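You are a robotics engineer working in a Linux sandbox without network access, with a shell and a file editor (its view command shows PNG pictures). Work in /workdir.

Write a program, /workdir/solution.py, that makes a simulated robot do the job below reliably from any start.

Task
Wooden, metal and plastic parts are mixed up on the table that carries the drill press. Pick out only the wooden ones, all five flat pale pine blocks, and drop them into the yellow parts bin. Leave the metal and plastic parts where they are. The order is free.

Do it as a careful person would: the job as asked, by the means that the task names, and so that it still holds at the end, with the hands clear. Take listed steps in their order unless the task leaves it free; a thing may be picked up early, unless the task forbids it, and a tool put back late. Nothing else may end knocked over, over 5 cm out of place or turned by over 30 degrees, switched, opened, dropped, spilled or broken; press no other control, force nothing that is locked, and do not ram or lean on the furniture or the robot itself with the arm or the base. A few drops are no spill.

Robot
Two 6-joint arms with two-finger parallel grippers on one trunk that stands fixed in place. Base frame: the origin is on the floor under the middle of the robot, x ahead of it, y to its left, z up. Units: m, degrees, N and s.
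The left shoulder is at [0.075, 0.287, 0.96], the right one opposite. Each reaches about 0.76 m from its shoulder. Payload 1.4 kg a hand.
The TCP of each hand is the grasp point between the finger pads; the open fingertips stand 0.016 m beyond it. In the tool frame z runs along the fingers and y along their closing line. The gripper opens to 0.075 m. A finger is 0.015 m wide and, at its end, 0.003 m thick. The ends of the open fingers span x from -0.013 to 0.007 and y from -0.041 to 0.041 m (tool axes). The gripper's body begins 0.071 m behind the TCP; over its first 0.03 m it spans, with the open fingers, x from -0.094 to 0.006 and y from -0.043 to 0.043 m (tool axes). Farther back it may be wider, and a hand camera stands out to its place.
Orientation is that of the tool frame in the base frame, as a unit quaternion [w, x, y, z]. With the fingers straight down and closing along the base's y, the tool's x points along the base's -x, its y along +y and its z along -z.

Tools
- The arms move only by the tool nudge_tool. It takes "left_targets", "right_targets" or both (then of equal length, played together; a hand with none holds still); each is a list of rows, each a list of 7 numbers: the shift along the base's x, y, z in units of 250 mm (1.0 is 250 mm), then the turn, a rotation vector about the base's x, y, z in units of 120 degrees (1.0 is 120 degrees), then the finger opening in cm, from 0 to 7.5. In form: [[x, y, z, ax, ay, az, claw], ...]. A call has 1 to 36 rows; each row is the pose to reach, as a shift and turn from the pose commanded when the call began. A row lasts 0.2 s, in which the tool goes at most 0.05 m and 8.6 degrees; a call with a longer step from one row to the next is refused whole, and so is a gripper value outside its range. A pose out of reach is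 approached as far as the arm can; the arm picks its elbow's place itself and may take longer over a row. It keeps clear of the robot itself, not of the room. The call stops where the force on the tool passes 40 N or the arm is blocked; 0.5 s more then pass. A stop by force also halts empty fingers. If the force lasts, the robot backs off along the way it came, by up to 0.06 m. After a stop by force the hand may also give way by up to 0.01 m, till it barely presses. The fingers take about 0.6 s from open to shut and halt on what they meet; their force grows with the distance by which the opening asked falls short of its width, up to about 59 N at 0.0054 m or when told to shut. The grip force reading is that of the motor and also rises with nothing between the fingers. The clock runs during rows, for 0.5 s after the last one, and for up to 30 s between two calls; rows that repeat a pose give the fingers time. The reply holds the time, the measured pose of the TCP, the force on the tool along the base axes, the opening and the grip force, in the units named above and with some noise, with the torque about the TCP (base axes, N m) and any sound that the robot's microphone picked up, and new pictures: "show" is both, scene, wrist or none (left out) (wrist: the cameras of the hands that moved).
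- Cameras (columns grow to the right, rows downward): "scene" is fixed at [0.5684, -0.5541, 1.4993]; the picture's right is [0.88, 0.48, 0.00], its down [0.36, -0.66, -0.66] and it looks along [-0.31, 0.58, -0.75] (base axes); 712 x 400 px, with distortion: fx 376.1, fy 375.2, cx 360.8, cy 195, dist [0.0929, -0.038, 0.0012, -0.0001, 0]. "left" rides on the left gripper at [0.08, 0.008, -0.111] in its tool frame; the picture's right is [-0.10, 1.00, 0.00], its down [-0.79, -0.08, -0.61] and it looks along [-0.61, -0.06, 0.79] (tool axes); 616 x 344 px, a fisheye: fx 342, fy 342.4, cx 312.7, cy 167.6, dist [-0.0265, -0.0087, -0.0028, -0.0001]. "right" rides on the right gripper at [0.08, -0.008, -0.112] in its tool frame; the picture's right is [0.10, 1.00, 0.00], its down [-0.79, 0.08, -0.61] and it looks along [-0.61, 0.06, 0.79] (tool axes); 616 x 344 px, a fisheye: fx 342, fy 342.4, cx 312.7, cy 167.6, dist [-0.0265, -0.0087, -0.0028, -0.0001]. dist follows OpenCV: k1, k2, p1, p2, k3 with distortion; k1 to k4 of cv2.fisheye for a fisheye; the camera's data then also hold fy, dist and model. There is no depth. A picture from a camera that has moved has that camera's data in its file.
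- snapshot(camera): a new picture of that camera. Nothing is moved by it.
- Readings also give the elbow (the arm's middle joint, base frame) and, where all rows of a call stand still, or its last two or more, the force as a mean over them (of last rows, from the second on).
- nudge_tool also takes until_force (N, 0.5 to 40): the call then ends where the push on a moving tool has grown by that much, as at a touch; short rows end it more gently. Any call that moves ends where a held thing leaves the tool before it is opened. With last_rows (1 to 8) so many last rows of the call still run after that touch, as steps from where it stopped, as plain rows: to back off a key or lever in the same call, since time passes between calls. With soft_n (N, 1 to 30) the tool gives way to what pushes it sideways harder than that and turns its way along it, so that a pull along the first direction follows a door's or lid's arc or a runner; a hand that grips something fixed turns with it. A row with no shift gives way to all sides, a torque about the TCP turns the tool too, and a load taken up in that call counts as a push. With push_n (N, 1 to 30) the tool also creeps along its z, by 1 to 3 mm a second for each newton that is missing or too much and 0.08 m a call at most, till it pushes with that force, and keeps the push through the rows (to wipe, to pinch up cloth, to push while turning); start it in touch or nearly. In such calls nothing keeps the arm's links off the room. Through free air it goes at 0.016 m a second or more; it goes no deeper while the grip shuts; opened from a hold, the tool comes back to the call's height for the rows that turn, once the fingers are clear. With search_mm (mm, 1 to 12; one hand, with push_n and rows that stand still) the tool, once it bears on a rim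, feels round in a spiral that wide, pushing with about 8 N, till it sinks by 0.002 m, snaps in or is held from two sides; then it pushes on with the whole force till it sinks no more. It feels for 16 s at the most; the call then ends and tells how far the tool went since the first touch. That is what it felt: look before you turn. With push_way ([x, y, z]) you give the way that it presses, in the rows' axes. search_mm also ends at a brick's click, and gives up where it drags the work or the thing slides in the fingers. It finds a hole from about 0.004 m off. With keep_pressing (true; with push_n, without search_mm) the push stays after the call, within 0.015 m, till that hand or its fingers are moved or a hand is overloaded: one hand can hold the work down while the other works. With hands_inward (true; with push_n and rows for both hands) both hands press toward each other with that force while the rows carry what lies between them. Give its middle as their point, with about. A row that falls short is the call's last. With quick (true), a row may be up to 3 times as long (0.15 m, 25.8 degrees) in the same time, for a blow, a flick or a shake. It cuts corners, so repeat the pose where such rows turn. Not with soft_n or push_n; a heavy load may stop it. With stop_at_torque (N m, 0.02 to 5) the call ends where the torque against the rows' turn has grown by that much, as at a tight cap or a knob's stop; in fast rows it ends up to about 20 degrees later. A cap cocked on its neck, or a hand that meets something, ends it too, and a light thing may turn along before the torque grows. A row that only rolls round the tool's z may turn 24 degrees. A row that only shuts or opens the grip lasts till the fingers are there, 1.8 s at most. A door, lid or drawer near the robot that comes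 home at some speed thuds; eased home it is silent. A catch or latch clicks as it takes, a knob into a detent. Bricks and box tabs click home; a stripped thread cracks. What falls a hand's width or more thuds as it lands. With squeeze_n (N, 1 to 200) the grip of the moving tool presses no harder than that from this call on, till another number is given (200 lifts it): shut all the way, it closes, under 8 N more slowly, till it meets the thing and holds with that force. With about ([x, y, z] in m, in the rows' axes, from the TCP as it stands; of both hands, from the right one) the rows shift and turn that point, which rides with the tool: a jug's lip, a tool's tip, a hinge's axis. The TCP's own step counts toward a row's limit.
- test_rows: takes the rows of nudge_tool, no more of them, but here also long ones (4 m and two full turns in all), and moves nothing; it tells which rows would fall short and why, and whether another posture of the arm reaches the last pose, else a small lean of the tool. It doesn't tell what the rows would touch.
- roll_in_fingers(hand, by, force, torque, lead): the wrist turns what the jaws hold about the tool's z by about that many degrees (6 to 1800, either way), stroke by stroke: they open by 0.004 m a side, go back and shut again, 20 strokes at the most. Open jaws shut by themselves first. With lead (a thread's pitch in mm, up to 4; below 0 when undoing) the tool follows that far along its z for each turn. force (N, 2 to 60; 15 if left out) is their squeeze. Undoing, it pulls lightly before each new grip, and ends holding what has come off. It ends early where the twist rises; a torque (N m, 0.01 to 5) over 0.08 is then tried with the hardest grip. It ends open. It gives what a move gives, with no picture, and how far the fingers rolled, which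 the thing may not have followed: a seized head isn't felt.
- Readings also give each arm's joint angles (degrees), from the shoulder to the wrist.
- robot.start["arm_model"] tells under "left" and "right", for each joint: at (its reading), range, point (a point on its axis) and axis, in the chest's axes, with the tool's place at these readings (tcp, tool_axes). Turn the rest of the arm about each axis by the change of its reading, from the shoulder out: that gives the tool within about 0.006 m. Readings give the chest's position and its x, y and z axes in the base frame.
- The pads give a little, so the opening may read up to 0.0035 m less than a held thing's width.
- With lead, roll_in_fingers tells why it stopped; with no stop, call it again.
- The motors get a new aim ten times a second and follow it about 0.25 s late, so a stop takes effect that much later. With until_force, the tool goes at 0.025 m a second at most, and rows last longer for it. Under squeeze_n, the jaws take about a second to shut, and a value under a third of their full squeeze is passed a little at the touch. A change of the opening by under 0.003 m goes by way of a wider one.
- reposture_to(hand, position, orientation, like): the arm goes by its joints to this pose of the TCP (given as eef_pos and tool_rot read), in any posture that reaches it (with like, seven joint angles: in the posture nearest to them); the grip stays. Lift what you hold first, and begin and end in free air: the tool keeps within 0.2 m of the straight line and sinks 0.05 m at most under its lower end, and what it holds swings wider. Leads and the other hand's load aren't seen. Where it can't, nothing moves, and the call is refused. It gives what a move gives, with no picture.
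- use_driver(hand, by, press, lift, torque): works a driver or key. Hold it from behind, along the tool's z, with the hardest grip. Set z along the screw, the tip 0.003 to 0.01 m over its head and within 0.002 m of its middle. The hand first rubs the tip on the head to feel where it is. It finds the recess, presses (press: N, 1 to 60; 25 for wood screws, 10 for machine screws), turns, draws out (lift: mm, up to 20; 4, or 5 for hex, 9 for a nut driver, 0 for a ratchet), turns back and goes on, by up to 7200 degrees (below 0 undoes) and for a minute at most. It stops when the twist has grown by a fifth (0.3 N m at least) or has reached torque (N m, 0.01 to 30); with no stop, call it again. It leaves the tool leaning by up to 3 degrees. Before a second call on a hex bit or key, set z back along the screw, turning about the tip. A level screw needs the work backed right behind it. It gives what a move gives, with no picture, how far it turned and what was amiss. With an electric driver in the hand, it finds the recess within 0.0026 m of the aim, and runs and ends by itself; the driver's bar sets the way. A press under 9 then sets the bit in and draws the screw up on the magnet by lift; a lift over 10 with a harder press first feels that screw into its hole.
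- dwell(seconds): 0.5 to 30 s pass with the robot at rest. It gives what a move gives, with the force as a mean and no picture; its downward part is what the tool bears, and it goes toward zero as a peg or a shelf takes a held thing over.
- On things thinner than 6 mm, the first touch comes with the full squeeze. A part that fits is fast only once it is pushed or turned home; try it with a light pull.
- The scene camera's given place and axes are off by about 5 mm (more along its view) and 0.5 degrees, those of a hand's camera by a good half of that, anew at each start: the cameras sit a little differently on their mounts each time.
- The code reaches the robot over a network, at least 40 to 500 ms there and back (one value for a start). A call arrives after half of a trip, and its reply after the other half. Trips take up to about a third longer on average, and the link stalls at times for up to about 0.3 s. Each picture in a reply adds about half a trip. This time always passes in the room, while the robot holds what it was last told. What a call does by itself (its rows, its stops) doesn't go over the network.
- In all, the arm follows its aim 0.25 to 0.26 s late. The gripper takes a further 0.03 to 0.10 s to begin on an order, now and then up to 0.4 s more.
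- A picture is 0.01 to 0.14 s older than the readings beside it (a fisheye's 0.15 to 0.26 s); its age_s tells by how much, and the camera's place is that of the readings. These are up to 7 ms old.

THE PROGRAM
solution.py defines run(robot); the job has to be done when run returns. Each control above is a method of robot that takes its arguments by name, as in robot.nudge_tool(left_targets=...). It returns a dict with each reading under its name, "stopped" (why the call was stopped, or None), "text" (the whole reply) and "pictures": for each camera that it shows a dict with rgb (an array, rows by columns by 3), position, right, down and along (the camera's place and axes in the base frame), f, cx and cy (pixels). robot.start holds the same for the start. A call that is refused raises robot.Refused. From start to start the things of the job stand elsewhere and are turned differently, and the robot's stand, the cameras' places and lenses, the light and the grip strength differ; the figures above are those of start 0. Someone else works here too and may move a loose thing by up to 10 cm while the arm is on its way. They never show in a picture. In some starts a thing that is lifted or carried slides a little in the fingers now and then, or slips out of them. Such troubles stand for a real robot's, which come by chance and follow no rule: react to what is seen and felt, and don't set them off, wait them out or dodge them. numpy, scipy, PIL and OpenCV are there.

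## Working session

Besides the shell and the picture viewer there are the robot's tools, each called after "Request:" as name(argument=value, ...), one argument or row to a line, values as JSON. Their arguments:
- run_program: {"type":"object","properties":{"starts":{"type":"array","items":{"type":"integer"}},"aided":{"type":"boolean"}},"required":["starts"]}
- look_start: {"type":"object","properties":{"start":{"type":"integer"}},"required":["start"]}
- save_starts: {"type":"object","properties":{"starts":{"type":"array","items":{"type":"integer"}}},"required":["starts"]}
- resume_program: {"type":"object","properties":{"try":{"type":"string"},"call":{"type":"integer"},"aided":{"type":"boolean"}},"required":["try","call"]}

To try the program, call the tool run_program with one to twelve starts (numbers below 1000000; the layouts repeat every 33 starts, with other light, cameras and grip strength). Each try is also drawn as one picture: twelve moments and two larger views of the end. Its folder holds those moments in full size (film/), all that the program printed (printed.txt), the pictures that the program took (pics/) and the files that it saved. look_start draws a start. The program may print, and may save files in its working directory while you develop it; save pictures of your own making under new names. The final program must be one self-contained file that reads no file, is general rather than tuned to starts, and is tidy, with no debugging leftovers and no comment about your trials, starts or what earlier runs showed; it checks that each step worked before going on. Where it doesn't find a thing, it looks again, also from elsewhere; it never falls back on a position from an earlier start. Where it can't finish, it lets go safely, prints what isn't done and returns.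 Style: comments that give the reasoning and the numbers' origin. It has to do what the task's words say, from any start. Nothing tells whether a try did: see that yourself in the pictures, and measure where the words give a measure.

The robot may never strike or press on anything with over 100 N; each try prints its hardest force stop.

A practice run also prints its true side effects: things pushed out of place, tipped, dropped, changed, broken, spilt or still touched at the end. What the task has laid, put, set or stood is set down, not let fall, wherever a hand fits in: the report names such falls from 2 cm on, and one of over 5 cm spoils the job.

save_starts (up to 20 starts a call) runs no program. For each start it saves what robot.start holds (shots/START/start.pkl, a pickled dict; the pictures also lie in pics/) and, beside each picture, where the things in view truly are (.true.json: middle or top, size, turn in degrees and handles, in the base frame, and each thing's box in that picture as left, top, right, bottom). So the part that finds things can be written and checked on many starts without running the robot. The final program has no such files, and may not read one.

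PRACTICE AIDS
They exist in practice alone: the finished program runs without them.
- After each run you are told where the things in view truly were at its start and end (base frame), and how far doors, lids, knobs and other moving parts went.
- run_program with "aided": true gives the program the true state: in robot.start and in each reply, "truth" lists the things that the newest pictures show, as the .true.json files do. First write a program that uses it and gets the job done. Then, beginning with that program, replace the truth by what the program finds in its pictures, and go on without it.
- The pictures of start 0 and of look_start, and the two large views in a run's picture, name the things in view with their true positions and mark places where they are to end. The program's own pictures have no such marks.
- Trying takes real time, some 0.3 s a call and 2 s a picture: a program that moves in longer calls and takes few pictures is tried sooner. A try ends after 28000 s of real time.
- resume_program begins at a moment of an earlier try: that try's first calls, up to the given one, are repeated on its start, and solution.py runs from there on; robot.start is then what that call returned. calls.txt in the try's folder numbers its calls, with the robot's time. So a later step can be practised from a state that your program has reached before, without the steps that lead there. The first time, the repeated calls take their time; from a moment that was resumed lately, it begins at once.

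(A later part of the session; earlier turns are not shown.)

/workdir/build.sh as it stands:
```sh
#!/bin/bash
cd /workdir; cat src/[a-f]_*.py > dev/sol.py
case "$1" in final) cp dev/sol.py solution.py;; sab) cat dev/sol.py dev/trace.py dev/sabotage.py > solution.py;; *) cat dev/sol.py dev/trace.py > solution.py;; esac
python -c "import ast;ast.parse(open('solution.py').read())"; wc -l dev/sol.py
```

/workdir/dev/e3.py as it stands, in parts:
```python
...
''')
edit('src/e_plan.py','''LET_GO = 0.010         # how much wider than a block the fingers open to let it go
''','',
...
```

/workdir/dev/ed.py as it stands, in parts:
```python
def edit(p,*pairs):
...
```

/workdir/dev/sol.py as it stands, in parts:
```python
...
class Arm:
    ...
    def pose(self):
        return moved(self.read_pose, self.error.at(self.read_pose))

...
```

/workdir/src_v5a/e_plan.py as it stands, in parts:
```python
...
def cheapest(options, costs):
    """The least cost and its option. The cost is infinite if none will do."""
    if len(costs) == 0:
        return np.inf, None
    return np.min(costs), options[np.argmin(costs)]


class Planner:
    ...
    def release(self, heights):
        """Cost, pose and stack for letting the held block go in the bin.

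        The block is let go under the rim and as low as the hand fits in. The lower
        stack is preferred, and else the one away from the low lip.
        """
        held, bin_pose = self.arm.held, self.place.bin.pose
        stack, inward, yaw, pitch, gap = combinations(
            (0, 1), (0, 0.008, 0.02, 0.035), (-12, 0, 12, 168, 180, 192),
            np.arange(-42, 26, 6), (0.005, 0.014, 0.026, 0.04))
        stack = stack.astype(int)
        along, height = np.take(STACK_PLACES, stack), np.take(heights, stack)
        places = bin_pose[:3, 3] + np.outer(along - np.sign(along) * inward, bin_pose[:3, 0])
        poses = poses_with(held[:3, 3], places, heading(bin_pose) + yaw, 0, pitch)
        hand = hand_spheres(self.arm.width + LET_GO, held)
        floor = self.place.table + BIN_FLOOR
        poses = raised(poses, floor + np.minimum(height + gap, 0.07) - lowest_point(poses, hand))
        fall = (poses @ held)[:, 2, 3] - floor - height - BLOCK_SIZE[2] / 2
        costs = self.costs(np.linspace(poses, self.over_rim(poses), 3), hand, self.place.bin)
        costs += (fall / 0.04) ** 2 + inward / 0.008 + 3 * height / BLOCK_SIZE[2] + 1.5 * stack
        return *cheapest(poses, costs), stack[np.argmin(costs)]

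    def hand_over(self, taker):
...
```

```bash
cd /workdir/dev && export OPENBLAS_NUM_THREADS=1 && python - <<'E'
from ed import edit
edit('src/e_plan.py',
'''        return *cheapest(poses, costs), stack[np.argmin(costs)]
''','''        costs += 0.5 * (poses[:, :3, 1] @ self.arm.pose[:3, 1] < -0.8)  # for turning right round
        return *cheapest(poses, costs), stack[np.argmin(costs)]
''')
E
cd .. && ./build.sh sab && awk 'length>100 {print FILENAME": "FNR}' src/*.py; grep -n "does not go into" -B14 -A22 runs/020_start169/trace.txt | sed 's/marks.*parts \[.*\]\] *//' | cut -c1-180 | head -90; cd dev; (time python t_plan.py > plan_after2.txt 2>&1); diff plan_after.txt plan_after2.txt | head -40; grep -c Done plan_after2.txt
```

```text
1926 dev/sol.py
329-   594.0 l n 2 at [437, -125, 744, -37, -13, -37] lag [1, -1, 6] F [-0.5, 1.2, 0.8] w 0.075  
330-   595.2 l n 2 at [436, -127, 742, -37, -13, -37] lag [2, 0, 6] F [0.2, -0.2, 1.3] w 0.075  
331-   596.4 l n 2 at [435, -126, 734, -37, -13, -37] lag [2, 2, 5] F [-1.4, 2.5, 1.5] w 0.075  
332-   597.6 l n 2 at [432, -127, 727, -37, -13, -37] lag [0, 3, 2] F [-2.4, 3.8, 2.0] w 0.075  
333-   599.0 l n 2 at [434, -128, 728, -36, -13, -37] lag [1, 2, 3] F [-0.9, 1.9, 1.7] w 0.0593  
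334-   600.6 l n 4 at [437, -120, 755, -36, -13, -36] lag [-2, 2, -9] F [3.4, -3.3, -1.6] w 0.0593  
335- look 51 corr [0. 0. 0. 0. 0. 0.] seen [] kept [(488, -200, 0), (479, -291, 14)] held [-2.7 -0.1 11.6] -29
336-STORE ['left']
337-   606.5 l n16 at [370, 123, 834, -3, 0, -23] lag [-1, 0, -4] F [3.3, -1.5, -1.6] w 0.0593  
338- look 52 corr [ 0.7  1.   1.2 -0.6 -0.4  0.3] seen [(487, -198, 0), (480, -291, 15)] kept [] held [-2.8  0.  12. ] -29
339-   608.9 l n 1 at [371, 125, 837, -4, 0, -24] lag [-1, 2, -4] F [1.9, -2.1, -1.7] w 0.0593  
340-   610.1 l n 2 at [371, 123, 831, -4, -1, -25] lag [3, 0, 4] F [-0.6, -0.9, 2.6] w 0.0593  
341-   611.3 l n 2 at [369, 120, 813, -4, -1, -26] lag [7, -4, 8] F [0.6, 0.8, 3.7] w 0.0593  
342-   612.5 l n 2 at [377, 116, 809, -4, -2, -28] lag [23, -13, 23] F [-2.0, -0.2, 9.7] w 0.0593  
343:SETBACK ('a block does not go into the bin',)
344-STORE ['left']
345-   615.9 l n10 at [438, 118, 839, -5, 0, -24] lag [-1, 1, 1] F [-2.5, 1.4, -0.3] w 0.0593  
346- look 53 corr [ 2.2 -2.  -1.8 -0.1 -0.3 -0.4] seen [(487, -197, 0), (481, -291, 15)] kept [] held [-3.   0.3 11.9] -27
347-   618.4 l n 1 at [436, 119, 833, -3, 0, -23] lag [-1, 0, -3] F [-4.0, 1.5, -0.6] w 0.0593  
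348-   619.6 l n 2 at [439, 118, 825, -3, 0, -24] lag [-1, -1, 4] F [-1.7, 1.2, 0.7] w 0.0593  
349-   620.8 l n 2 at [446, 116, 810, -2, -1, -25] lag [5, -5, 11] F [-1.5, -0.1, 2.7] w 0.0593  
350-   622.0 l n 2 at [453, 113, 807, -3, -2, -27] lag [15, -11, 29] F [-3.6, 1.0, 10.5] w 0.0593  
351:SETBACK ('a block does not go into the bin',)
352-STORE ['left']
353-   625.9 l n13 at [369, 121, 856, 10, 0, 0] lag [0, -1, 0] F [-4.0, 1.6, 0.2] w 0.0593  
354- look 54 corr [0.2 1.9 2.5 0.2 0.  0.2] seen [(487, -198, 0), (480, -291, 15)] kept [] held [-2.9  0.1 11.9] -27
355-   628.7 l n 2 at [366, 123, 845, 10, 0, -1] lag [2, -1, 1] F [-4.0, 2.0, 0.8] w 0.0593  
356-   630.0 l n 2 at [359, 122, 830, 10, 0, 0] lag [3, 0, 2] F [0.2, 0.4, 1.1] w 0.0593  
357-   631.2 l n 2 at [353, 122, 814, 10, 0, 0] lag [3, 0, 1] F [0.9, 1.3, 0.7] w 0.0593  
358-   632.6 l n 2 at [353, 122, 814, 10, 0, 0] lag [3, 0, 1] F [0.5, 0.1, 0.6] w 0.0692  
359-   634.2 l n 4 at [370, 123, 851, 10, 1, 1] lag [0, 2, -5] F [-0.9, -0.5, -1.6] w 0.0692  
360-   635.6 l n 2 at [370, 123, 851, 10, 1, 1] lag [0, 2, -5] F [0.0, -1.8, -2.0] w 0.075  
361- look 55 corr [-0. -0. -0.  0.  0.  0.] seen [(486, -199, 0)] kept [(480, -291, 15)] 
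362-PICK ['right', (480, -291, 15)]
363-   642.2 l n19 at [269, 410, 975, 0, 0, -12] lag [-1, 0, -4] F [-1.1, -2.5, -1.6] w 0.075  
364-   645.9 r n14 at [433, -304, 822, 15, 0, -12] lag [-4, -1, 4] F [-3.1, -0.4, 0.2] w 0.0747  
365- look 56 corr [ 1.4 -1.3  1.5  0.2 -0.4  0.3] seen [(478, -289, 15), (487, -200, 0)] kept [] 
366-   649.6 r n 8 at [471, -292, 759, 15, 0, -12] lag [-3, -2, 4] F [-4.8, -0.9, 2.0] w 0.0747  
367-   650.7 r n 1 at [474, -290, 754, 15, 0, -12] lag [-1, -1, 3] F [-1.5, 0.7, 2.1] w 0.0747  
368- look 57 corr [ 0.2  0.4 -0.1  0.  -0.   0.1] seen [(477, -289, 15), (487, -200, 0)] kept [] 
369-   653.4 r n 2 at [477, -289, 749, 15, 0, -12] lag [2, 0, 5] F [-0.9, 1.3, 1.6] w 0.0747  
370-   654.6 r n 2 at [473, -290, 739, 15, 0, -12] lag [2, 0, 6] F [0.1, 0.1, 1.1] w 0.0747  
371-   655.8 r n 2 at [472, -290, 732, 14, 0, -12] lag [2, 0, 6] F [0.3, -0.2, 1.0] w 0.0747  
372-   657.0 r n 2 at [473, -290, 726, 14, 0, -12] lag [1, 1, 6] F [-0.5, -0.2, 1.5] w 0.0747  
373-   658.2 r n 2 at [474, -290, 719, 15, 0, -12] lag [2, 1, 6] F [-0.3, -0.2, 1.6] w 0.0747  
--
401- look 62 corr [-0.1  0.2 -1.  -0.   0.  -0. ] seen [] kept [(487, -200, 0)] held [-4.6  0.2  8.5] -11
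402-   706.8 l n 2 at [400, -53, 766, -21, 1, -9] lag [-3, 3, -12] F [3.3, -3.5, -2.3] w 0.0591  
403-SABOTAGE bin
404-   710.5 l n12 at [400, -53, 858, -21, 1, -10] lag [0, 0, 2] F [-5.8, 5.2, -1.0] w 0.0591  
405-STORE ['left']
406-   714.8 l n15 at [414, 206, 838, -14, 0, -29] lag [-5, 4, -5] F [5.8, -3.0, -1.3] w 0.0591  
407- SCENE bin (409, 121, -2) sure True
408- look 63 corr [ 1.4 -0.1  2.3 -0.3 -0.2  0.1] seen [] kept [(487, -200, 0)] held [-4.5  0.2  8.5] -12
409-   718.7 l n 8 at [429, 124, 845, -14, 0, -35] lag [-6, 3, -1] F [-3.3, 3.3, 1.2] w 0.0591  
410- look 64 corr [-0.2  0.8  2.8 -0.1  0.  -0.1] seen [(487, -201, 0)] kept [] held [-4.   0.5  7.8] -12
411-   721.0 l n 1 at [435, 120, 845, -14, 0, -36] lag [-5, 3, -2] F [-1.4, 1.8, 1.7] w 0.0591  
412-   722.2 l n 2 at [440, 119, 833, -14, 0, -36] lag [-4, 1, -1] F [-2.0, 1.4, 0.7] w 0.0591  
413-   723.4 l n 2 at [446, 118, 821, -14, 0, -37] lag [-1, -1, 2] F [-0.7, 0.2, 2.0] w 0.0591  
414-   724.6 l n 2 at [456, 114, 820, -14, -1, -39] lag [9, -8, 17] F [-4.6, 1.2, 7.4] w 0.0591  
415:SETBACK ('a block does not go into the bin',)
416-STORE ['left']
417-   728.1 l n11 at [432, 120, 837, 9, 1, -35] lag [-3, 2, -9] F [1.6, -0.2, -2.8] w 0.0591  
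418- look 65 corr [ 0.7 -1.5 -1.8 -0.1 -0.1  0. ] seen [] kept [(487, -201, 0)] held [-4.7  0.1  8.2] -13
419-   730.4 l n 1 at [434, 120, 847, 10, 0, -36] lag [-1, 2, -7] F [1.0, -0.3, -2.9] w 0.0591  
420-   731.6 l n 2 at [439, 117, 843, 10, -1, -37] lag [0, -1, 4] F [0.1, 0.4, 1.7] w 0.0591  
421-   732.8 l n 2 at [440, 119, 818, 10, 0, -36] lag [-2, -2, 3] F [-0.3, -0.1, 0.6] w 0.0591  
422-   734.0 l n 2 at [446, 119, 809, 10, 0, -37] lag [0, -3, 8] F [-3.2, 0.5, 2.1] w 0.0591  
423-   735.4 l n 2 at [447, 118, 810, 10, -1, -37] lag [1, -3, 9] F [-1.9, -0.2, 2.6] w 0.069  
424-   737.0 l n 4 at [431, 124, 841, 10, 1, -35] lag [-2, 3, -5] F [0.3, 0.9, -2.9] w 0.069  
425-   738.2 l n 2 at [431, 124, 841, 10, 0, -35] lag [-2, 3, -4] F [0.4, 0.6, -1.2] w 0.075  
426- look 66 corr [-0.5  0.1  0.  -0.   0.2  0. ] seen [] kept [(487, -201, 0)] 
427-   743.4 l n12 at [396, 159, 882, 0, 0, 5] lag [1, -1, 2] F [-3.0, 0.6, 0.6] w 0.075  
428- look 67 corr [-0.1  1.9  0.2 -0.2 -0.2  0.2] seen [(485, -200, 1)] kept [] 
429-PICK ['right', (485, -200, 1)]
430-   749.0 l n14 at [268, 411, 974, 0, 0, -11] lag [-2, 1, -5] F [0.6, 0.6, -1.1] w 0.075  
431-   752.6 r n14 at [381, -201, 819, 1, 0, -36] lag [0, 0, 0] F [0.8, -1.0, 1.4] w 0.075  
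432- look 68 corr [-0.2 -0.5  0.5  0.  -0.2 -0. ] seen [(485, -199, 0)] kept [] 
433-   756.4 r n 8 at [455, -199, 756, 0, 0, -36] lag [-1, 1, 2] F [-3.4, -0.6, 1.0] w 0.075  
434- look 69 corr [-0.9  1.2  0.4  0.1 -0.1  0.2] seen [(485, -200, 0)] kept [] 
435-   758.9 r n 2 at [454, -200, 747, 0, 0, -36] lag [-2, 0, 1] F [-3.1, -0.2, 1.6] w 0.075  
436-   760.1 r n 2 at [455, -200, 739, 0, 0, -36] lag [-3, 0, 1] F [-1.2, -0.2, 2.0] w 0.075  
437-   761.3 r n 2 at [455, -199, 731, 0, 0, -36] lag [-3, 0, 0] F [-2.7, -0.2, 2.1] w 0.075  
1,20c1,20
< 0: L0.2/-0 (x-53 z2 p-0) L0.5/-12 (x46 z2 p-12) L0.5/-36 (x-53 z51 p12) R0.1/-24 ->[43 -4] L0.0/-12 (x46 z26 p-6) R0.0/-12 ->[43 -4] L0.0/-12 (x-53 z40 p-12) calls 146 Done: all five blocks are in the bin. | 
< 1: L0.6/-0 (x-53 z11 p-12) L1.0/-24 (x46 z19 p-0) R0.3/12 ->[47 -8] L0.1/-24 (x-53 z21 p-24) R0.1/-24 ->[47 -8] L0.1/-24 (x46 z38 p-0) SLIDEr[ 39 -19][ 32 -15]/-0 R0.1/-12 ->[47 -6] L0.1/-24 (x-53 z40 p-24) calls 181 Done: all five blocks are in the bin. | 
< 2: L0.2/-0 (x-53 z2 p-0) L0.7/-24 (x46 z20 p-12) R0.1/-0 ->[ 41 -12] L0.1/-24 (x-53 z21 p-24) R0.0/-12 ->[43 -4] L0.0/-12 (x46 z26 p-6) SLIDEr[53 -7][-70  -7]/15 L0.7/12* (x-53 z40 p12) calls 161 Done: all five blocks are in the bin. | 
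< 3: SLIDEl[33  2][ 18 -30]/-0 L0.1/-12 (x-53 z2 p-12) L0.7/-12 (x46 z2 p-12) SLIDEl[46 -2][-48  14]/-0 L0.1/-0 (x-53 z21 p-0) R0.3/-36 ->[41 -6] L0.0/-12 (x46 z26 p-6) R0.0/-12 ->[ 37 -10] L0.0/-12 (x-53 z40 p-12) calls 174 Done: all five blocks are in the bin. | 
< 4: SLIDEr[36  0][ 16 -31]/-0 L0.2/-12 (x-53 z2 p-12) L0.7/-24 (x46 z11 p-24) R1.1/-36 ->[41 -6] L0.0/-12 (x-53 z21 p-12) R0.9/-36 ->[41 -6] L0.0/-12 (x46 z43 p-30) R0.0/-12 ->[39 -8] L0.0/-12 (x-53 z40 p-12) calls 179 Done: all five blocks are in the bin. | 
< 5: L0.6/-0 (x-53 z2 p-0) L0.7/-12* (x46 z16 p-6) L0.5/-12 (x-53 z21 p-12) R0.3/-36 ->[43 -2] L0.0/-12 (x46 z26 p-6) R0.0/-12 ->[43 -4] L0.0/-12 (x-53 z40 p-12) calls 147 Done: all five blocks are in the bin. | 
< 6: L0.6/-0 (x-53 z7 p6) L0.3/-36 (x46 z19 p-12) L0.6/-12 (x-53 z26 p-6) R0.0/-12 ->[ 37 -10] L0.0/-12 (x46 z26 p-6) R0.3/-36 ->[39 -8] L0.0/-12 (x-53 z65 p24) calls 148 Done: all five blocks are in the bin. | 
< 7: L0.6/-0 (x-53 z11 p-12) L0.6/-36 (x46 z19 p-12) L1.0/-24 (x-53 z21 p-24) R0.4/-0* ->[ 37 -10] L0.0/-12 (x46 z26 p-6) R0.6/-0 ->[ 37 -10] L0.0/-12 (x-53 z40 p-12) calls 148 Done: all five blocks are in the bin. | 
< 8: L0.3/-36 (x-53 z7 p-30) L0.6/-0 (x46 z11 p12) L0.1/-24 (x-53 z21 p-24) R0.2/-24 ->[37 -8] L0.0/-12 (x46 z34 p6) R0.3/12 ->[37 -8] L0.0/-12 (x-53 z40 p-12) calls 147 Done: all five blocks are in the bin. | 
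< 9: L1.1/-12* (x-53 z7 p-18) R0.5/-0 ->[41 -6] L0.4/-12 (x46 z20 p-0) L1.1/-36 (x-53 z21 p-36) R0.0/-12 ->[ 43 -12] L0.1/-24 (x46 z38 p-0) R0.3/12 ->[ 43 -12] L0.1/-24 (x-53 z40 p-24) calls 164 Done: all five blocks are in the bin. | 
< 10: SLIDEr[39 -3][ -1 -20]/-0 L0.5/-12* (x-53 z7 p-18) R0.0/-12 ->[41 -8] L0.1/-24 (x46 z19 p-0) R0.0/-12 ->[ 43 -10] L0.1/-24 (x-53 z21 p-24) R0.0/-12 ->[ 43 -10] L0.1/-24 (x46 z38 p-0) SLIDEr[54 -9][-69 -11]/15 R0.3/-36 ->[41 -8] L0.1/-24 (x-53 z40 p-24) calls 213 Done: all five blocks are in the bin. | 
< 11: L0.5/-36 (x-53 z27 p-0) L0.6/-0 (x46 z11 p-12) L0.8/-24 (x-53 z21 p-24) R0.0/-12 ->[45 -2] L0.0/-12 (x46 z26 p-18) R0.2/-24 ->[45 -2] L0.0/-12 (x-53 z40 p-12) calls 148 Done: all five blocks are in the bin. | 
< 12: L0.1/-24 (x-53 z2 p-24) L0.8/-24 (x46 z23 p-24) R0.8/-0* ->[43 -4] L0.0/-12 (x-53 z21 p-12) R0.0/-12 ->[43 -4] L0.0/-12 (x46 z30 p-24) SLIDEr[ 55 -16][-63  31]/15 L0.3/-36 (x-53 z40 p-36) calls 160 Done: all five blocks are in the bin. | 
< 13: L0.2/-0 (x-53 z2 p-0) L0.7/-24 (x46 z7 p-18) R0.3/-36 ->[ 43 -10] L0.1/-24 (x-53 z21 p-24) SLIDEr[53 -3][-50  -2]/-0 L0.4/-12* (x46 z26 p-18) R0.0/-12 ->[ 43 -12] L0.1/-24 (x-53 z40 p-24) calls 162 Done: all five blocks are in the bin. | 
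< 14: L0.8/-0* (x-53 z2 p-0) L0.5/-12 (x46 z2 p-12) SLIDEl[38  6][ 33 -37]/-0 L0.1/-24 (x-53 z21 p-24) R0.3/-36 ->[43 -4] L0.0/-12 (x46 z26 p-6) R0.0/-12 ->[43 -4] L0.0/-12 (x-53 z40 p-12) calls 160 Done: all five blocks are in the bin. | 
< 15: L0.3/-36 (x-53 z27 p-0) L1.2/-12* (x46 z2 p-12) L0.9/-24 (x-53 z21 p-24) R0.0/-12 ->[47 -6] L0.1/-24 (x46 z26 p-18) SLIDEr[ 57 -12][-69 -11]/-0 R0.1/-24 ->[47 -8] L0.1/-24 (x-53 z40 p-24) calls 160 Done: all five blocks are in the bin. | 
< 16: L1.4/-12* (x-53 z2 p-12) L0.8/-24 (x46 z20 p-12) SLIDEl[56  5][-46 -20]/-0 L0.1/-24 (x-53 z21 p-24) R0.0/-12 ->[47 -2] L0.1/-24 (x46 z26 p-18) R1.0/12* ->[47 -6] L0.1/-24 (x-53 z40 p-24) calls 159 Done: all five blocks are in the bin. | 
< 17: L0.4/-12* (x-53 z2 p-12) L0.3/-36 (x46 z19 p-12) L0.7/-24 (x-53 z26 p-18) R0.2/-12 ->[ 43 -12] L0.1/-24 (x46 z26 p-18) R0.0/-12 ->[ 41 -12] L0.1/-24 (x-53 z65 p12) calls 146 Done: all five blocks are in the bin. | 
< 18: L0.8/-12* (x-53 z2 p-12) L0.3/-36 (x46 z11 p-24) SLIDEl[51 -4][-29 -40]/-0 L0.1/-24 (x-53 z21 p-24) R0.0/-12 ->[ 43 -10] L0.1/-24 (x46 z30 p-24) SLIDEr[ 55 -26][-20   1]/-0 R0.1/-24 ->[ 43 -12] L0.1/-24 (x-53 z40 p-24) calls 175 Done: all five blocks are in the bin. | 
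< 19: L0.3/-36 (x-53 z7 p-30) L1.2/-0* (x46 z16 p-6) L1.6/-36 (x-53 z21 p-36) R0.3/-36 ->[43 -4] L0.0/-12 (x46 z26 p-6) R0.0/-12 ->[ 41 -12] L0.1/-24 (x-53 z40 p-24) calls 148 Done: all five blocks are in the bin. | 
---
> 0: L0.2/-0 (x-53 z2 p-0) L0.5/-12 (x46 z2 p-12) L0.5/-36 (x-53 z51 p12) R0.1/-24 ->[43 -4] L0.0/-12 (x46 z26 p-6) R0.0/-12 ->[43 -4] L0.0/-12 (x-53 z40 p-12) calls 146 6s Done: all five blocks are in the bin. | 
> 1: L0.6/-0 (x-53 z11 p-12) L1.0/-24 (x46 z19 p-0) R0.3/12 ->[47 -8] L0.1/-24 (x-53 z21 p-24) R0.1/-24 ->[47 -8] L0.1/-24 (x46 z38 p-0) SLIDEr[ 39 -19][ 32 -15]/-0 R0.1/-12 ->[47 -6] L0.1/-24 (x-53 z40 p-24) calls 181 7s Done: all five blocks are in the bin. | 
> 2: L0.2/-0 (x-53 z2 p-0) L0.7/-24 (x46 z20 p-12) R0.1/-0 ->[ 41 -12] L0.1/-24 (x-53 z21 p-24) R0.0/-12 ->[43 -4] L0.0/-12 (x46 z26 p-6) SLIDEr[53 -7][-70  -7]/15 L0.7/12* (x-53 z40 p12) calls 161 7s Done: all five blocks are in the bin. | 
> 3: SLIDEl[33  2][ 18 -30]/-0 L0.1/-12 (x-53 z2 p-12) L0.7/-12 (x46 z2 p-12) SLIDEl[46 -2][-48  14]/-0 L0.1/-0 (x-53 z21 p-0) R0.3/-36 ->[41 -6] L0.0/-12 (x46 z26 p-6) R0.0/-12 ->[ 37 -10] L0.0/-12 (x-53 z40 p-12) calls 174 8s Done: all five blocks are in the bin. | 
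> 4: SLIDEr[36  0][ 16 -31]/-0 L0.2/-12 (x-53 z2 p-12) L0.7/-24 (x46 z11 p-24) R1.1/-36 ->[41 -6] L0.0/-12 (x-53 z21 p-12) R0.9/-36 ->[41 -6] L0.0/-12 (x46 z43 p-30) R0.0/-12 ->[39 -8] L0.0/-12 (x-53 z40 p-12) calls 179 8s Done: all five blocks are in the bin. | 
> 5: L0.6/-0 (x-53 z2 p-0) L0.7/-12* (x46 z16 p-6) L0.5/-12 (x-53 z21 p-12) R0.3/-36 ->[43 -2] L0.0/-12 (x46 z26 p-6) R0.0/-12 ->[43 -4] L0.0/-12 (x-53 z40 p-12) calls 147 6s Done: all five blocks are in the bin. | 
> 6: L0.6/-0 (x-53 z7 p6) L0.3/-36 (x46 z19 p-12) L0.6/-12 (x-53 z26 p-6) R0.0/-12 ->[ 37 -10] L0.0/-12 (x46 z26 p-6) R0.3/-36 ->[39 -8] L0.0/-12 (x-53 z65 p24) calls 148 6s Done: all five blocks are in the bin. | 
> 7: L0.6/-0 (x-53 z11 p-12) L0.6/-36 (x46 z19 p-12) L1.0/-24 (x-53 z21 p-24) R0.4/-0* ->[ 37 -10] L0.0/-12 (x46 z26 p-6) R0.6/-0 ->[ 37 -10] L0.0/-12 (x-53 z40 p-12) calls 148 6s Done: all five blocks are in the bin. | 
> 8: L0.3/-36 (x-53 z7 p-30) L0.6/-0 (x46 z11 p12) L0.1/-24 (x-53 z21 p-24) R0.2/-24 ->[37 -8] L0.0/-12 (x46 z34 p6) R0.3/12 ->[37 -8] L0.0/-12 (x-53 z40 p-12) calls 148 5s Done: all five blocks are in the bin. | 
> 9: L1.1/-12* (x-53 z7 p-18) R0.5/-0 ->[41 -6] L0.4/-12 (x46 z20 p-0) L1.1/-36 (x-53 z21 p-36) R0.0/-12 ->[ 43 -12] L0.1/-24 (x46 z38 p-0) R0.3/12 ->[ 43 -12] L0.1/-24 (x-53 z40 p-24) calls 164 7s Done: all five blocks are in the bin. | 
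> 10: SLIDEr[39 -3][ -1 -20]/-0 L0.5/-12* (x-53 z7 p-18) R0.0/-12 ->[41 -8] L0.1/-24 (x46 z19 p-0) R0.0/-12 ->[ 43 -10] L0.1/-24 (x-53 z21 p-24) R0.0/-12 ->[ 43 -10] L0.1/-24 (x46 z38 p-0) SLIDEr[54 -9][-69 -11]/15 R0.3/-36 ->[41 -8] L0.1/-24 (x-53 z40 p-24) calls 213 8s Done: all five blocks are in the bin. | 
> 11: L0.5/-36 (x-53 z27 p-0) L0.6/-0 (x46 z11 p-12) L0.8/-24 (x-53 z21 p-24) R0.0/-12 ->[45 -2] L0.0/-12 (x46 z26 p-18) R0.2/-24 ->[45 -2] L0.0/-12 (x-53 z40 p-12) calls 148 5s Done: all five blocks are in the bin. | 
> 12: L0.1/-24 (x-53 z2 p-24) L0.8/-24 (x46 z23 p-24) R0.8/-0* ->[43 -4] L0.0/-12 (x-53 z21 p-12) R0.0/-12 ->[43 -4] L0.0/-12 (x46 z30 p-24) SLIDEr[ 55 -16][-63  31]/15 L0.3/-36 (x-53 z40 p-36) calls 160 6s Done: all five blocks are in the bin. | 
> 13: L0.2/-0 (x-53 z2 p-0) L0.7/-24 (x46 z7 p-18) R0.3/-36 ->[ 43 -10] L0.1/-24 (x-53 z21 p-24) SLIDEr[53 -3][-50  -2]/-0 L0.4/-12* (x46 z26 p-18) R0.0/-12 ->[ 43 -12] L0.1/-24 (x-53 z40 p-24) calls 162 7s Done: all five blocks are in the bin. | 
> 14: L0.8/-0* (x-53 z2 p-0) L0.5/-12 (x46 z2 p-12) SLIDEl[38  6][ 33 -37]/-0 L0.1/-24 (x-53 z21 p-24) R0.3/-36 ->[43 -4] L0.0/-12 (x46 z26 p-6) R0.0/-12 ->[43 -4] L0.0/-12 (x-53 z40 p-12) calls 160 6s Done: all five blocks are in the bin. | 
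> 15: L0.3/-36 (x-53 z27 p-0) L1.2/-12* (x46 z2 p-12) L0.9/-24 (x-53 z21 p-24) R0.0/-12 ->[47 -6] L0.1/-24 (x46 z26 p-18) SLIDEr[ 57 -12][-69 -11]/-0 R0.1/-24 ->[47 -8] L0.1/-24 (x-53 z40 p-24) calls 160 6s Done: all five blocks are in the bin. | 
> 16: L1.4/-12* (x-53 z2 p-12) L0.8/-24 (x46 z20 p-12) SLIDEl[56  5][-46 -20]/-0 L0.1/-24 (x-53 z21 p-24) R0.0/-12 ->[47 -2] L0.1/-24 (x46 z26 p-18) R1.0/12* ->[47 -6] L0.1/-24 (x-53 z40 p-24) calls 159 6s Done: all five blocks are in the bin. | 
> 17: L0.4/-12* (x-53 z2 p-12) L0.3/-36 (x46 z19 p-12) L0.7/-24 (x-53 z26 p-18) R0.2/-12 ->[ 43 -12] L0.1/-24 (x46 z26 p-18) R0.0/-12 ->[ 41 -12] L0.1/-24 (x-53 z65 p12) calls 146 5s Done: all five blocks are in the bin. | 
20
real	1m4.950s
user	2m1.973s
sys	0m5.755s
```

Request:
run_program(
  starts=[170,173,174,175,176,177,178,179],
  aided=true,
)

```text
start 170: the program ran to its end; ended at 615 s after 405 calls; force stops 0; side effects: none; picture: runs/021_start170/film.png
truly, at the start (base frame, m): pine blank middle [0.386, -0.223, 0.709], turned -126.0 degrees; parts bin middle [0.44, 0.18, 0.745], turned 90.0 degrees; pine blank middle [0.4, 0.02, 0.709], turned 93.0 degrees; pine blank middle [0.4, -0.08, 0.709], turned 85.0 degrees; pine blank middle [0.516, -0.183, 0.709], turned 50.0 degrees; pine blank middle [0.491, -0.015, 0.709], turned -110.0 degrees; sprocket middle [0.33, -0.13, 0.707], turned 90.0 degrees; battery connector middle [0.33, -0.03, 0.708], turned 90.0 degrees; wheel hub middle [0.62, -0.21, 0.709], turned 90.0 degrees; drill bit middle [0.7, -0.04, 1.209], turned to 0.0 degrees (shut 0.0, open 360.0)
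truly, at the end (base frame, m): pine blank middle [0.497, 0.172, 0.749], turned 0.0 degrees; parts bin middle [0.44, 0.18, 0.745], turned 90.0 degrees; pine blank middle [0.388, 0.181, 0.713], turned -178.0 degrees; pine blank middle [0.389, 0.182, 0.732], turned -179.0 degrees; pine blank middle [0.459, 0.169, 0.743], turned 78.0 degrees; pine blank middle [0.479, 0.183, 0.713], turned 1.0 degrees; drill press plug middle [0.39, 0.555, 0.772], turned 0.0 degrees; drill press cord middle [0.529, 0.405, 0.706]; sprocket middle [0.33, -0.13, 0.707], turned 90.0 degrees; belt sander plug middle [0.63, 0.555, 0.772], turned 0.0 degrees
truly, parts that move: drill bit turns from 0 (shut) to 360 (open) degrees: 0 at the start, 0 to 0 on the way, 0 at the end
Setback: sabotage: block.
Setback: a block is no longer where it was.
Setback: the hand does not come to rest over a block.
Setback: there is no room to grip a block.
Setback: sabotage: part.
Setback: there is no free path.
Setback: sabotage: inside.
Done: all five blocks are in the bin.
cpu 56 looks 71

start 173: the program ran to its end; ended at 528 s after 332 calls; force stops 0; side effects: none; picture: runs/021_start173/film.png
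truly, at the start (base frame, m): pine blank middle [0.297, -0.227, 0.709], turned 11.0 degrees; parts bin middle [0.346, 0.191, 0.745], turned -80.0 degrees; pine blank middle [0.35, 0.02, 0.709], turned 93.0 degrees; pine blank middle [0.381, -0.108, 0.709], turned -82.0 degrees; pine blank middle [0.462, -0.222, 0.709], turned 19.0 degrees; pine blank middle [0.458, 0.034, 0.709], turned -120.0 degrees; battery connector middle [0.28, -0.03, 0.708], turned 90.0 degrees; sprocket middle [0.28, -0.13, 0.707], turned 90.0 degrees; drill bit middle [0.65, -0.04, 1.209], turned to 0.0 degrees (shut 0.0, open 360.0); wheel hub middle [0.57, -0.21, 0.709], turned 90.0 degrees
truly, at the end (base frame, m): pine blank middle [0.294, 0.183, 0.742], turned -171.0 degrees; parts bin middle [0.346, 0.191, 0.745], turned -80.0 degrees; pine blank middle [0.306, 0.186, 0.713], turned -170.0 degrees; pine blank middle [0.366, 0.176, 0.732], turned -84.0 degrees; pine blank middle [0.406, 0.197, 0.748], turned 8.0 degrees; pine blank middle [0.401, 0.196, 0.713], turned 9.0 degrees; drill press plug middle [0.34, 0.555, 0.772], turned 0.0 degrees; drill press cord middle [0.479, 0.405, 0.706]; sprocket middle [0.28, -0.13, 0.707], turned 90.0 degrees; belt sander plug middle [0.58, 0.555, 0.772], turned 0.0 degrees
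truly, parts that move: drill bit turns from 0 (shut) to 360 (open) degrees: 0 at the start, 0 to 0 on the way, 0 at the end
Setback: sabotage: block.
Setback: sabotage: inside.
Setback: a block is no longer where it was.
Setback: sabotage: rim.
Done: all five blocks are in the bin.
cpu 54 looks 59

start 174: the program ran to its end; ended at 396 s after 296 calls; force stops 0; side effects: none; picture: runs/021_start174/film.png
truly, at the start (base frame, m): pine blank middle [0.4, -0.274, 0.709], turned 90.0 degrees; parts bin middle [0.41, 0.083, 0.745], turned -88.0 degrees; pine blank middle [0.4, -0.074, 0.709], turned 93.0 degrees; pine blank middle [0.4, -0.174, 0.709], turned 85.0 degrees; pine blank middle [0.523, -0.233, 0.709], turned -71.0 degrees; pine blank middle [0.483, -0.088, 0.709], turned 97.0 degrees; sprocket middle [0.33, -0.224, 0.707], turned 90.0 degrees; battery connector middle [0.33, -0.124, 0.708], turned 90.0 degrees; wheel hub middle [0.62, -0.304, 0.709], turned 90.0 degrees
truly, at the end (base frame, m): pine blank middle [0.362, 0.08, 0.732], turned -178.0 degrees; parts bin middle [0.41, 0.083, 0.745], turned -88.0 degrees; pine blank middle [0.385, 0.08, 0.713], turned 91.0 degrees; pine blank middle [0.465, 0.083, 0.751], turned -1.0 degrees; pine blank middle [0.461, 0.083, 0.732], turned 180.0 degrees; drill press plug middle [0.39, 0.505, 0.772], turned 0.0 degrees; sprocket middle [0.33, -0.224, 0.707], turned 90.0 degrees; drill press cord middle [0.529, 0.355, 0.706]; battery connector middle [0.33, -0.124, 0.708], turned 90.0 degrees; belt sander plug middle [0.63, 0.505, 0.772], turned 0.0 degrees
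truly, parts that move: drill bit turns from 0 (shut) to 360 (open) degrees: 0 at the start, 0 to 0 on the way, 0 at the end
Setback: sabotage: inside.
Done: all five blocks are in the bin.
cpu 34 looks 50

start 175: the program ran to its end; ended at 699 s after 421 calls; force stops 0; side effects: none; picture: runs/021_start175/film.png
truly, at the start (base frame, m): pine blank middle [0.4, -0.276, 0.709], turned 90.0 degrees; parts bin middle [0.421, 0.09, 0.745], turned -87.0 degrees; pine blank middle [0.389, -0.032, 0.709], turned -2.0 degrees; pine blank middle [0.426, -0.155, 0.709], turned 59.0 degrees; pine blank middle [0.504, -0.291, 0.709], turned 77.0 degrees; pine blank middle [0.535, -0.089, 0.709], turned 69.0 degrees; sprocket middle [0.33, -0.226, 0.707], turned 90.0 degrees; battery connector middle [0.33, -0.126, 0.708], turned 90.0 degrees; wheel hub middle [0.62, -0.306, 0.709], turned 90.0 degrees
truly, at the end (base frame, m): pine blank middle [0.403, 0.092, 0.732], turned 122.0 degrees; parts bin middle [0.421, 0.09, 0.745], turned -87.0 degrees; pine blank middle [0.478, 0.087, 0.713], turned 3.0 degrees; pine blank middle [0.385, 0.089, 0.713], turned 3.0 degrees; pine blank middle [0.466, 0.095, 0.745], turned -178.0 degrees; pine blank middle [0.37, 0.093, 0.751], turned -6.0 degrees; drill press plug middle [0.39, 0.505, 0.772], turned 0.0 degrees; sprocket middle [0.33, -0.226, 0.707], turned 90.0 degrees; drill press cord middle [0.529, 0.355, 0.706]; battery connector middle [0.33, -0.126, 0.708], turned 90.0 degrees; belt sander plug middle [0.63, 0.505, 0.772], turned 0.0 degrees
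truly, parts that move: drill bit turns from 0 (shut) to 360 (open) degrees: 0 at the start, 0 to 0 on the way, 0 at the end
Setback: a block is no longer where it was.
Setback: sabotage: inside.
Setback: sabotage: part.
Setback: the bin is not seen under the hand.
Done: all five blocks are in the bin.
cpu 52 looks 71

start 176: the program ran to its end; ended at 700 s after 421 calls; force stops 0; side effects: none; picture: runs/021_start176/film.png
truly, at the start (base frame, m): pine blank middle [0.417, -0.248, 0.709], turned 166.0 degrees; parts bin middle [0.428, 0.155, 0.745], turned 97.0 degrees; pine blank middle [0.427, 0.0, 0.709], turned 93.0 degrees; pine blank middle [0.427, -0.1, 0.709], turned 85.0 degrees; pine blank middle [0.533, -0.207, 0.709], turned -130.0 degrees; pine blank middle [0.527, -0.013, 0.709], turned 163.0 degrees; battery connector middle [0.357, -0.05, 0.708], turned 90.0 degrees; sprocket middle [0.357, -0.15, 0.707], turned 90.0 degrees
truly, at the end (base frame, m): pine blank middle [0.376, 0.15, 0.751], turned -174.0 degrees; parts bin middle [0.428, 0.155, 0.745], turned 97.0 degrees; pine blank middle [0.465, 0.155, 0.723], turned -174.0 degrees; pine blank middle [0.372, 0.149, 0.732], turned -173.0 degrees; pine blank middle [0.467, 0.16, 0.742], turned -174.0 degrees; pine blank middle [0.379, 0.15, 0.713], turned -173.0 degrees; drill press plug middle [0.39, 0.555, 0.772], turned 0.0 degrees; drill press cord middle [0.529, 0.405, 0.706]; sprocket middle [0.357, -0.15, 0.707], turned 90.0 degrees; belt sander plug middle [0.63, 0.555, 0.772], turned 0.0 degrees
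truly, parts that move: drill bit turns from 0 (shut) to 360 (open) degrees: 0 at the start, 0 to 0 on the way, 0 at the end
Setback: there is no free path.
Setback: sabotage: part.
Setback: sabotage: block.
Setback: stopped in row 1 (left hand): the held thing left the tool; the commanded pose is now the measured one.
Setback: sabotage: rim.
Done: all five blocks are in the bin.
cpu 51 looks 68

start 177: the program ran to its end; ended at 561 s after 408 calls; force stops 0; side effects: none; picture: runs/021_start177/film.png
truly, at the start (base frame, m): pine blank middle [0.433, -0.235, 0.709], turned 168.0 degrees; parts bin middle [0.451, 0.16, 0.745], turned 79.0 degrees; pine blank middle [0.375, 0.004, 0.709], turned -167.0 degrees; pine blank middle [0.4, -0.128, 0.709], turned 85.0 degrees; pine blank middle [0.549, -0.162, 0.709], turned 124.0 degrees; pine blank middle [0.51, -0.039, 0.709], turned 123.0 degrees; sprocket middle [0.33, -0.178, 0.707], turned 90.0 degrees; battery connector middle [0.33, -0.078, 0.708], turned 90.0 degrees; wheel hub middle [0.62, -0.258, 0.709], turned 90.0 degrees
truly, at the end (base frame, m): pine blank middle [0.443, 0.104, 0.734], turned 170.0 degrees; parts bin middle [0.452, 0.161, 0.745], turned 80.0 degrees; pine blank middle [0.403, 0.171, 0.732], turned 169.0 degrees; pine blank middle [0.404, 0.173, 0.713], turned 169.0 degrees; pine blank middle [0.498, 0.155, 0.732], turned 169.0 degrees; pine blank middle [0.493, 0.157, 0.713], turned 170.0 degrees; drill press plug middle [0.39, 0.555, 0.772], turned 0.0 degrees; sprocket middle [0.33, -0.178, 0.707], turned 90.0 degrees; drill press cord middle [0.529, 0.405, 0.706]; battery connector middle [0.33, -0.078, 0.708], turned 90.0 degrees; belt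 sander plug middle [0.63, 0.555, 0.772], turned 0.0 degrees
truly, parts that move: drill bit turns from 0 (shut) to 360 (open) degrees: 0 at the start, 0 to 0 on the way, 0 at the end
Setback: sabotage: block.
Setback: sabotage: part.
Setback: there is no room to slide a block.
Setback: sabotage: rim.
Setback: stopped in row 4 (left hand): the held thing left the tool; the commanded pose is now the measured one.
Setback: sabotage: inside.
Done: all five blocks are in the bin.
cpu 52 looks 65

start 178: the program ran to its end; ended at 491 s after 288 calls; force stops 0; side effects: none; picture: runs/021_start178/film.png
truly, at the start (base frame, m): pine blank middle [0.4, -0.224, 0.709], turned 90.0 degrees; parts bin middle [0.439, 0.175, 0.745], turned 70.0 degrees; pine blank middle [0.418, -0.011, 0.709], turned 98.0 degrees; pine blank middle [0.4, -0.124, 0.709], turned 85.0 degrees; pine blank middle [0.497, -0.181, 0.709], turned 178.0 degrees; pine blank middle [0.526, -0.028, 0.709], turned -118.0 degrees; sprocket middle [0.33, -0.174, 0.707], turned 90.0 degrees; battery connector middle [0.33, -0.074, 0.708], turned 90.0 degrees
truly, at the end (base frame, m): pine blank middle [0.504, 0.199, 0.748], turned 164.0 degrees; parts bin middle [0.45, 0.215, 0.745], turned 74.0 degrees; pine blank middle [0.403, 0.229, 0.713], turned 163.0 degrees; pine blank middle [0.412, 0.233, 0.744], turned 164.0 degrees; pine blank middle [0.464, 0.197, 0.732], turned -106.0 degrees; drill press plug middle [0.39, 0.555, 0.772], turned 0.0 degrees; sprocket middle [0.33, -0.174, 0.707], turned 90.0 degrees; drill press cord middle [0.529, 0.405, 0.706]; battery connector middle [0.33, -0.074, 0.708], turned 90.0 degrees; belt sander plug middle [0.63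, 0.555, 0.772], turned 0.0 degrees
truly, parts that move: drill bit turns from 0 (shut) to 360 (open) degrees: 0 at the start, 0 to 0 on the way, 0 at the end
Setback: sabotage: inside.
Done: all five blocks are in the bin.
cpu 33 looks 48

start 179: the program ran to its end; ended at 707 s after 461 calls; force stops 0; side effects: none; picture: runs/021_start179/film.png
truly, at the start (base frame, m): pine blank middle [0.472, -0.227, 0.709], turned -36.0 degrees; parts bin middle [0.44, 0.182, 0.745], turned 90.0 degrees; pine blank middle [0.384, 0.059, 0.709], turned -168.0 degrees; pine blank middle [0.4, -0.078, 0.709], turned 85.0 degrees; pine blank middle [0.51, -0.128, 0.709], turned 180.0 degrees; pine blank middle [0.501, -0.032, 0.709], turned -142.0 degrees; battery connector middle [0.33, -0.028, 0.708], turned 90.0 degrees; sprocket middle [0.33, -0.128, 0.707], turned 90.0 degrees; wheel hub middle [0.62, -0.208, 0.709], turned 90.0 degrees
truly, at the end (base frame, m): pine blank middle [0.392, 0.183, 0.751], turned 0.0 degrees; parts bin middle [0.44, 0.182, 0.745], turned 90.0 degrees; pine blank middle [0.387, 0.182, 0.732], turned -180.0 degrees; pine blank middle [0.482, 0.181, 0.723], turned -179.0 degrees; pine blank middle [0.489, 0.181, 0.741], turned -180.0 degrees; pine blank middle [0.391, 0.182, 0.713], turned -2.0 degrees; drill press plug middle [0.39, 0.555, 0.772], turned 0.0 degrees; drill press cord middle [0.529, 0.405, 0.706]; sprocket middle [0.33, -0.128, 0.707], turned 90.0 degrees; belt sander plug middle [0.63, 0.555, 0.772], turned 0.0 degrees
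truly, parts that move: drill bit turns from 0 (shut) to 360 (open) degrees: 0 at the start, 0 to 0 on the way, 0 at the end
Setback: stopped in row 2 (left hand): the held thing left the tool; the commanded pose is now the measured one.
Setback: stopped in row 4 (left hand): the held thing left the tool; the commanded pose is now the measured one.
Setback: there is no free path.
Setback: the bin is not seen under the hand.
Setback: sabotage: rim.
Setback: sabotage: block.
Setback: stopped in row 9 (right hand): the held thing left the tool; the commanded pose is now the measured one.
Setback: sabotage: part.
Setback: a block is no longer where it was.
Setback: stopped in row 4 (right hand): the held thing left the tool; the commanded pose is now the measured one.
Done: all five blocks are in the bin.
cpu 60 looks 77
```

```bash
cd /workdir && grep -n "SCENE" -B4 -A1 runs/021_start178/trace.txt | cut -c1-150 | head -20; ./build.sh; echo "MOST_STEPS = 2" >> solution.py
```

```text
55-SABOTAGE bin
56-    92.5 l n 9 at [386, -113, 829, -95, -3, -21] lag [-2, 2, -11] F [0.4, 0.1, -2.2] w 0.0593  
57-STORE ['left']
58-    98.0 l n21 at [471, 241, 831, -20, 0, -12] lag [-2, 0, 2] F [-5.8, 1.3, -0.9] w 0.0593  
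59: SCENE bin (451, 208, -17) sure True
60- look 10 corr [-2.4 -3.   1.1 -0.4 -0.2 -0.3] seen [(492, -187, -3), (522, -33, 61), (396, -231, 90)] kept [] marks [(452, 211, -16), (698, 69, 90)
1926 dev/sol.py
```

Request:
run_program(
  starts=[180],
  aided=true,
)

```text
start 180: the program ran to its end; ended at 50 s after 30 calls; force stops 0; side effects: none; picture: runs/022_start180/film.png
truly, at the start (base frame, m): pine blank middle [0.4, -0.247, 0.709], turned 8.0 degrees; parts bin middle [0.49, 0.175, 0.745], turned 90.0 degrees; pine blank middle [0.408, 0.044, 0.709], turned -178.0 degrees; pine blank middle [0.45, -0.085, 0.709], turned 85.0 degrees; pine blank middle [0.575, -0.119, 0.709], turned 69.0 degrees; pine blank middle [0.558, 0.022, 0.709], turned -162.0 degrees; sprocket middle [0.38, -0.135, 0.707], turned 90.0 degrees; battery connector middle [0.38, -0.035, 0.708], turned 90.0 degrees; wheel hub middle [0.67, -0.215, 0.709], turned 90.0 degrees
truly, at the end (base frame, m): pine blank middle [0.4, -0.247, 0.709], turned 8.0 degrees; parts bin middle [0.49, 0.175, 0.745], turned 90.0 degrees; pine blank middle [0.408, 0.044, 0.709], turned -178.0 degrees; pine blank middle [0.45, -0.085, 0.709], turned 85.0 degrees; pine blank middle [0.575, -0.119, 0.709], turned 69.0 degrees; pine blank middle [0.524, 0.026, 0.709], turned -179.0 degrees; drill press plug middle [0.44, 0.555, 0.772], turned 0.0 degrees; sprocket middle [0.38, -0.135, 0.707], turned 90.0 degrees; drill press cord middle [0.579, 0.405, 0.706]; vacuum cleaner power button middle [-0.065, -0.48, 0.72], slid to -0.0 (shut 0.0, open 0.002)
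truly, parts that move: vacuum cleaner power button slides from 0 (shut) to 2 (open) mm: -0 at the start, -0 to -0 on the way, -0 at the end
Not done: 0 of the blocks are in the bin, 5 still on the table, and 0 could not be found.
cpu 6 looks 5
```

```bash
cd /workdir && grep -o "look [0-9]* \|marks \[([^)]*)" runs/021_start178/trace.txt | paste - - | head -12; sed -n 1,14p runs/021_start178/trace.txt | cut -c1-130; ./build.sh; echo "MOST_STEPS = 3" >> solution.py
```

```text
look 0 	marks [(437, 170, -21)
look 1 	marks [(437, 171, -21)
look 2 	marks [(437, 171, -21)
look 3 	marks [(437, 171, -21)
look 4 	marks [(437, 171, -21)
look 5 	marks [(437, 172, -21)
look 6 	marks [(437, 172, -20)
look 7 	marks [(437, 172, -20)
look 8 	marks [(437, 172, -20)
look 9 	marks [(437, 172, -20)
look 10 	marks [(452, 211, -16)
look 11 	marks [(449, 212, -16)
 look 0 corr [  0.5   1.7 -14.2   1.5   2.4  -3.3] seen [(493, -186, -3), (415, -16, 98), (397, -230, 90), (397, -129, 85), (522, 
SURVEY []
     5.4 l n16 at [269, 411, 964, 0, 0, -12] lag [-1, 1, 0] F [1.8, 0.6, 0.9] w 0.0749  
     8.7 r n12 at [331, -200, 964, 25, 0, -28] lag [1, 0, -1] F [1.9, 1.6, 1.5] w 0.0749  
 look 1 corr [-1.7 -2.1 -0.9  0.2 -0.2  0.4] seen [(415, -16, 97), (523, -33, 61), (493, -186, -3)] kept [(397, -230, 90), (397, -
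PICK ['left', (415, -16, 97)]
    13.8 r n12 at [268, -410, 963, 0, 0, -12] lag [-2, 0, -2] F [-2.8, 1.9, -1.4] w 0.0749  
    18.8 l n20 at [413, 5, 805, -82, 0, -1] lag [1, -2, 2] F [-4.2, 4.5, 0.1] w 0.0749  
 look 2 corr [ 6.1 -1.8 -5.   0.4  0.  -0.3] seen [(414, -17, 98), (396, -129, 86), (522, -32, 61), (493, -186, -3)] kept [(397, -
    23.1 l n 8 at [414, -13, 742, -83, 0, 0] lag [0, 1, 3] F [-3.9, 4.6, 1.1] w 0.0749  
 look 3 corr [ 2.6  0.5  0.8  0.1  0.4 -0. ] seen [(414, -17, 98), (522, -32, 61), (396, -130, 86)] kept [(493, -186, -3), (397, -
    25.9 l n 2 at [419, -16, 738, -82, 0, -1] lag [3, -2, 5] F [-2.2, 1.9, 1.1] w 0.0749  
    27.1 l n 2 at [415, -15, 731, -83, 0, 0] lag [3, -3, 6] F [0.5, -0.2, 1.1] w 0.0749  
    28.4 l n 2 at [413, -13, 723, -83, 0, 0] lag [2, -2, 6] F [-2.3, 3.2, 2.0] w 0.0749  
1926 dev/sol.py
```

Request:
run_program(
  starts=[180],
  aided=true,
)

```text
start 180: the program ran to its end; ended at 59 s after 40 calls; force stops 0; side effects: none; picture: runs/023_start180/film.png
truly, at the start (base frame, m): pine blank middle [0.4, -0.247, 0.709], turned 8.0 degrees; parts bin middle [0.49, 0.175, 0.745], turned 90.0 degrees; pine blank middle [0.408, 0.044, 0.709], turned -178.0 degrees; pine blank middle [0.45, -0.085, 0.709], turned 85.0 degrees; pine blank middle [0.575, -0.119, 0.709], turned 69.0 degrees; pine blank middle [0.558, 0.022, 0.709], turned -162.0 degrees; sprocket middle [0.38, -0.135, 0.707], turned 90.0 degrees; battery connector middle [0.38, -0.035, 0.708], turned 90.0 degrees; wheel hub middle [0.67, -0.215, 0.709], turned 90.0 degrees
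truly, at the end (base frame, m): pine blank middle [0.4, -0.247, 0.709], turned 8.0 degrees; parts bin middle [0.49, 0.175, 0.745], turned 90.0 degrees; pine blank middle [0.408, 0.044, 0.709], turned -178.0 degrees; pine blank middle [0.45, -0.085, 0.709], turned 85.0 degrees; pine blank middle [0.575, -0.119, 0.709], turned 69.0 degrees; pine blank middle [0.431, 0.183, 0.713], turned -174.0 degrees; drill press plug middle [0.44, 0.555, 0.772], turned 0.0 degrees; sprocket middle [0.38, -0.135, 0.707], turned 90.0 degrees; drill press cord middle [0.579, 0.405, 0.706]; vacuum cleaner power button middle [-0.065, -0.48, 0.72], slid to -0.0 (shut 0.0, open 0.002)
truly, parts that move: vacuum cleaner power button slides from 0 (shut) to 2 (open) mm: -0 at the start, -0 to -0 on the way, -0 at the end
Not done: 1 of the blocks are in the bin, 4 still on the table, and 0 could not be found.
cpu 6 looks 7
```

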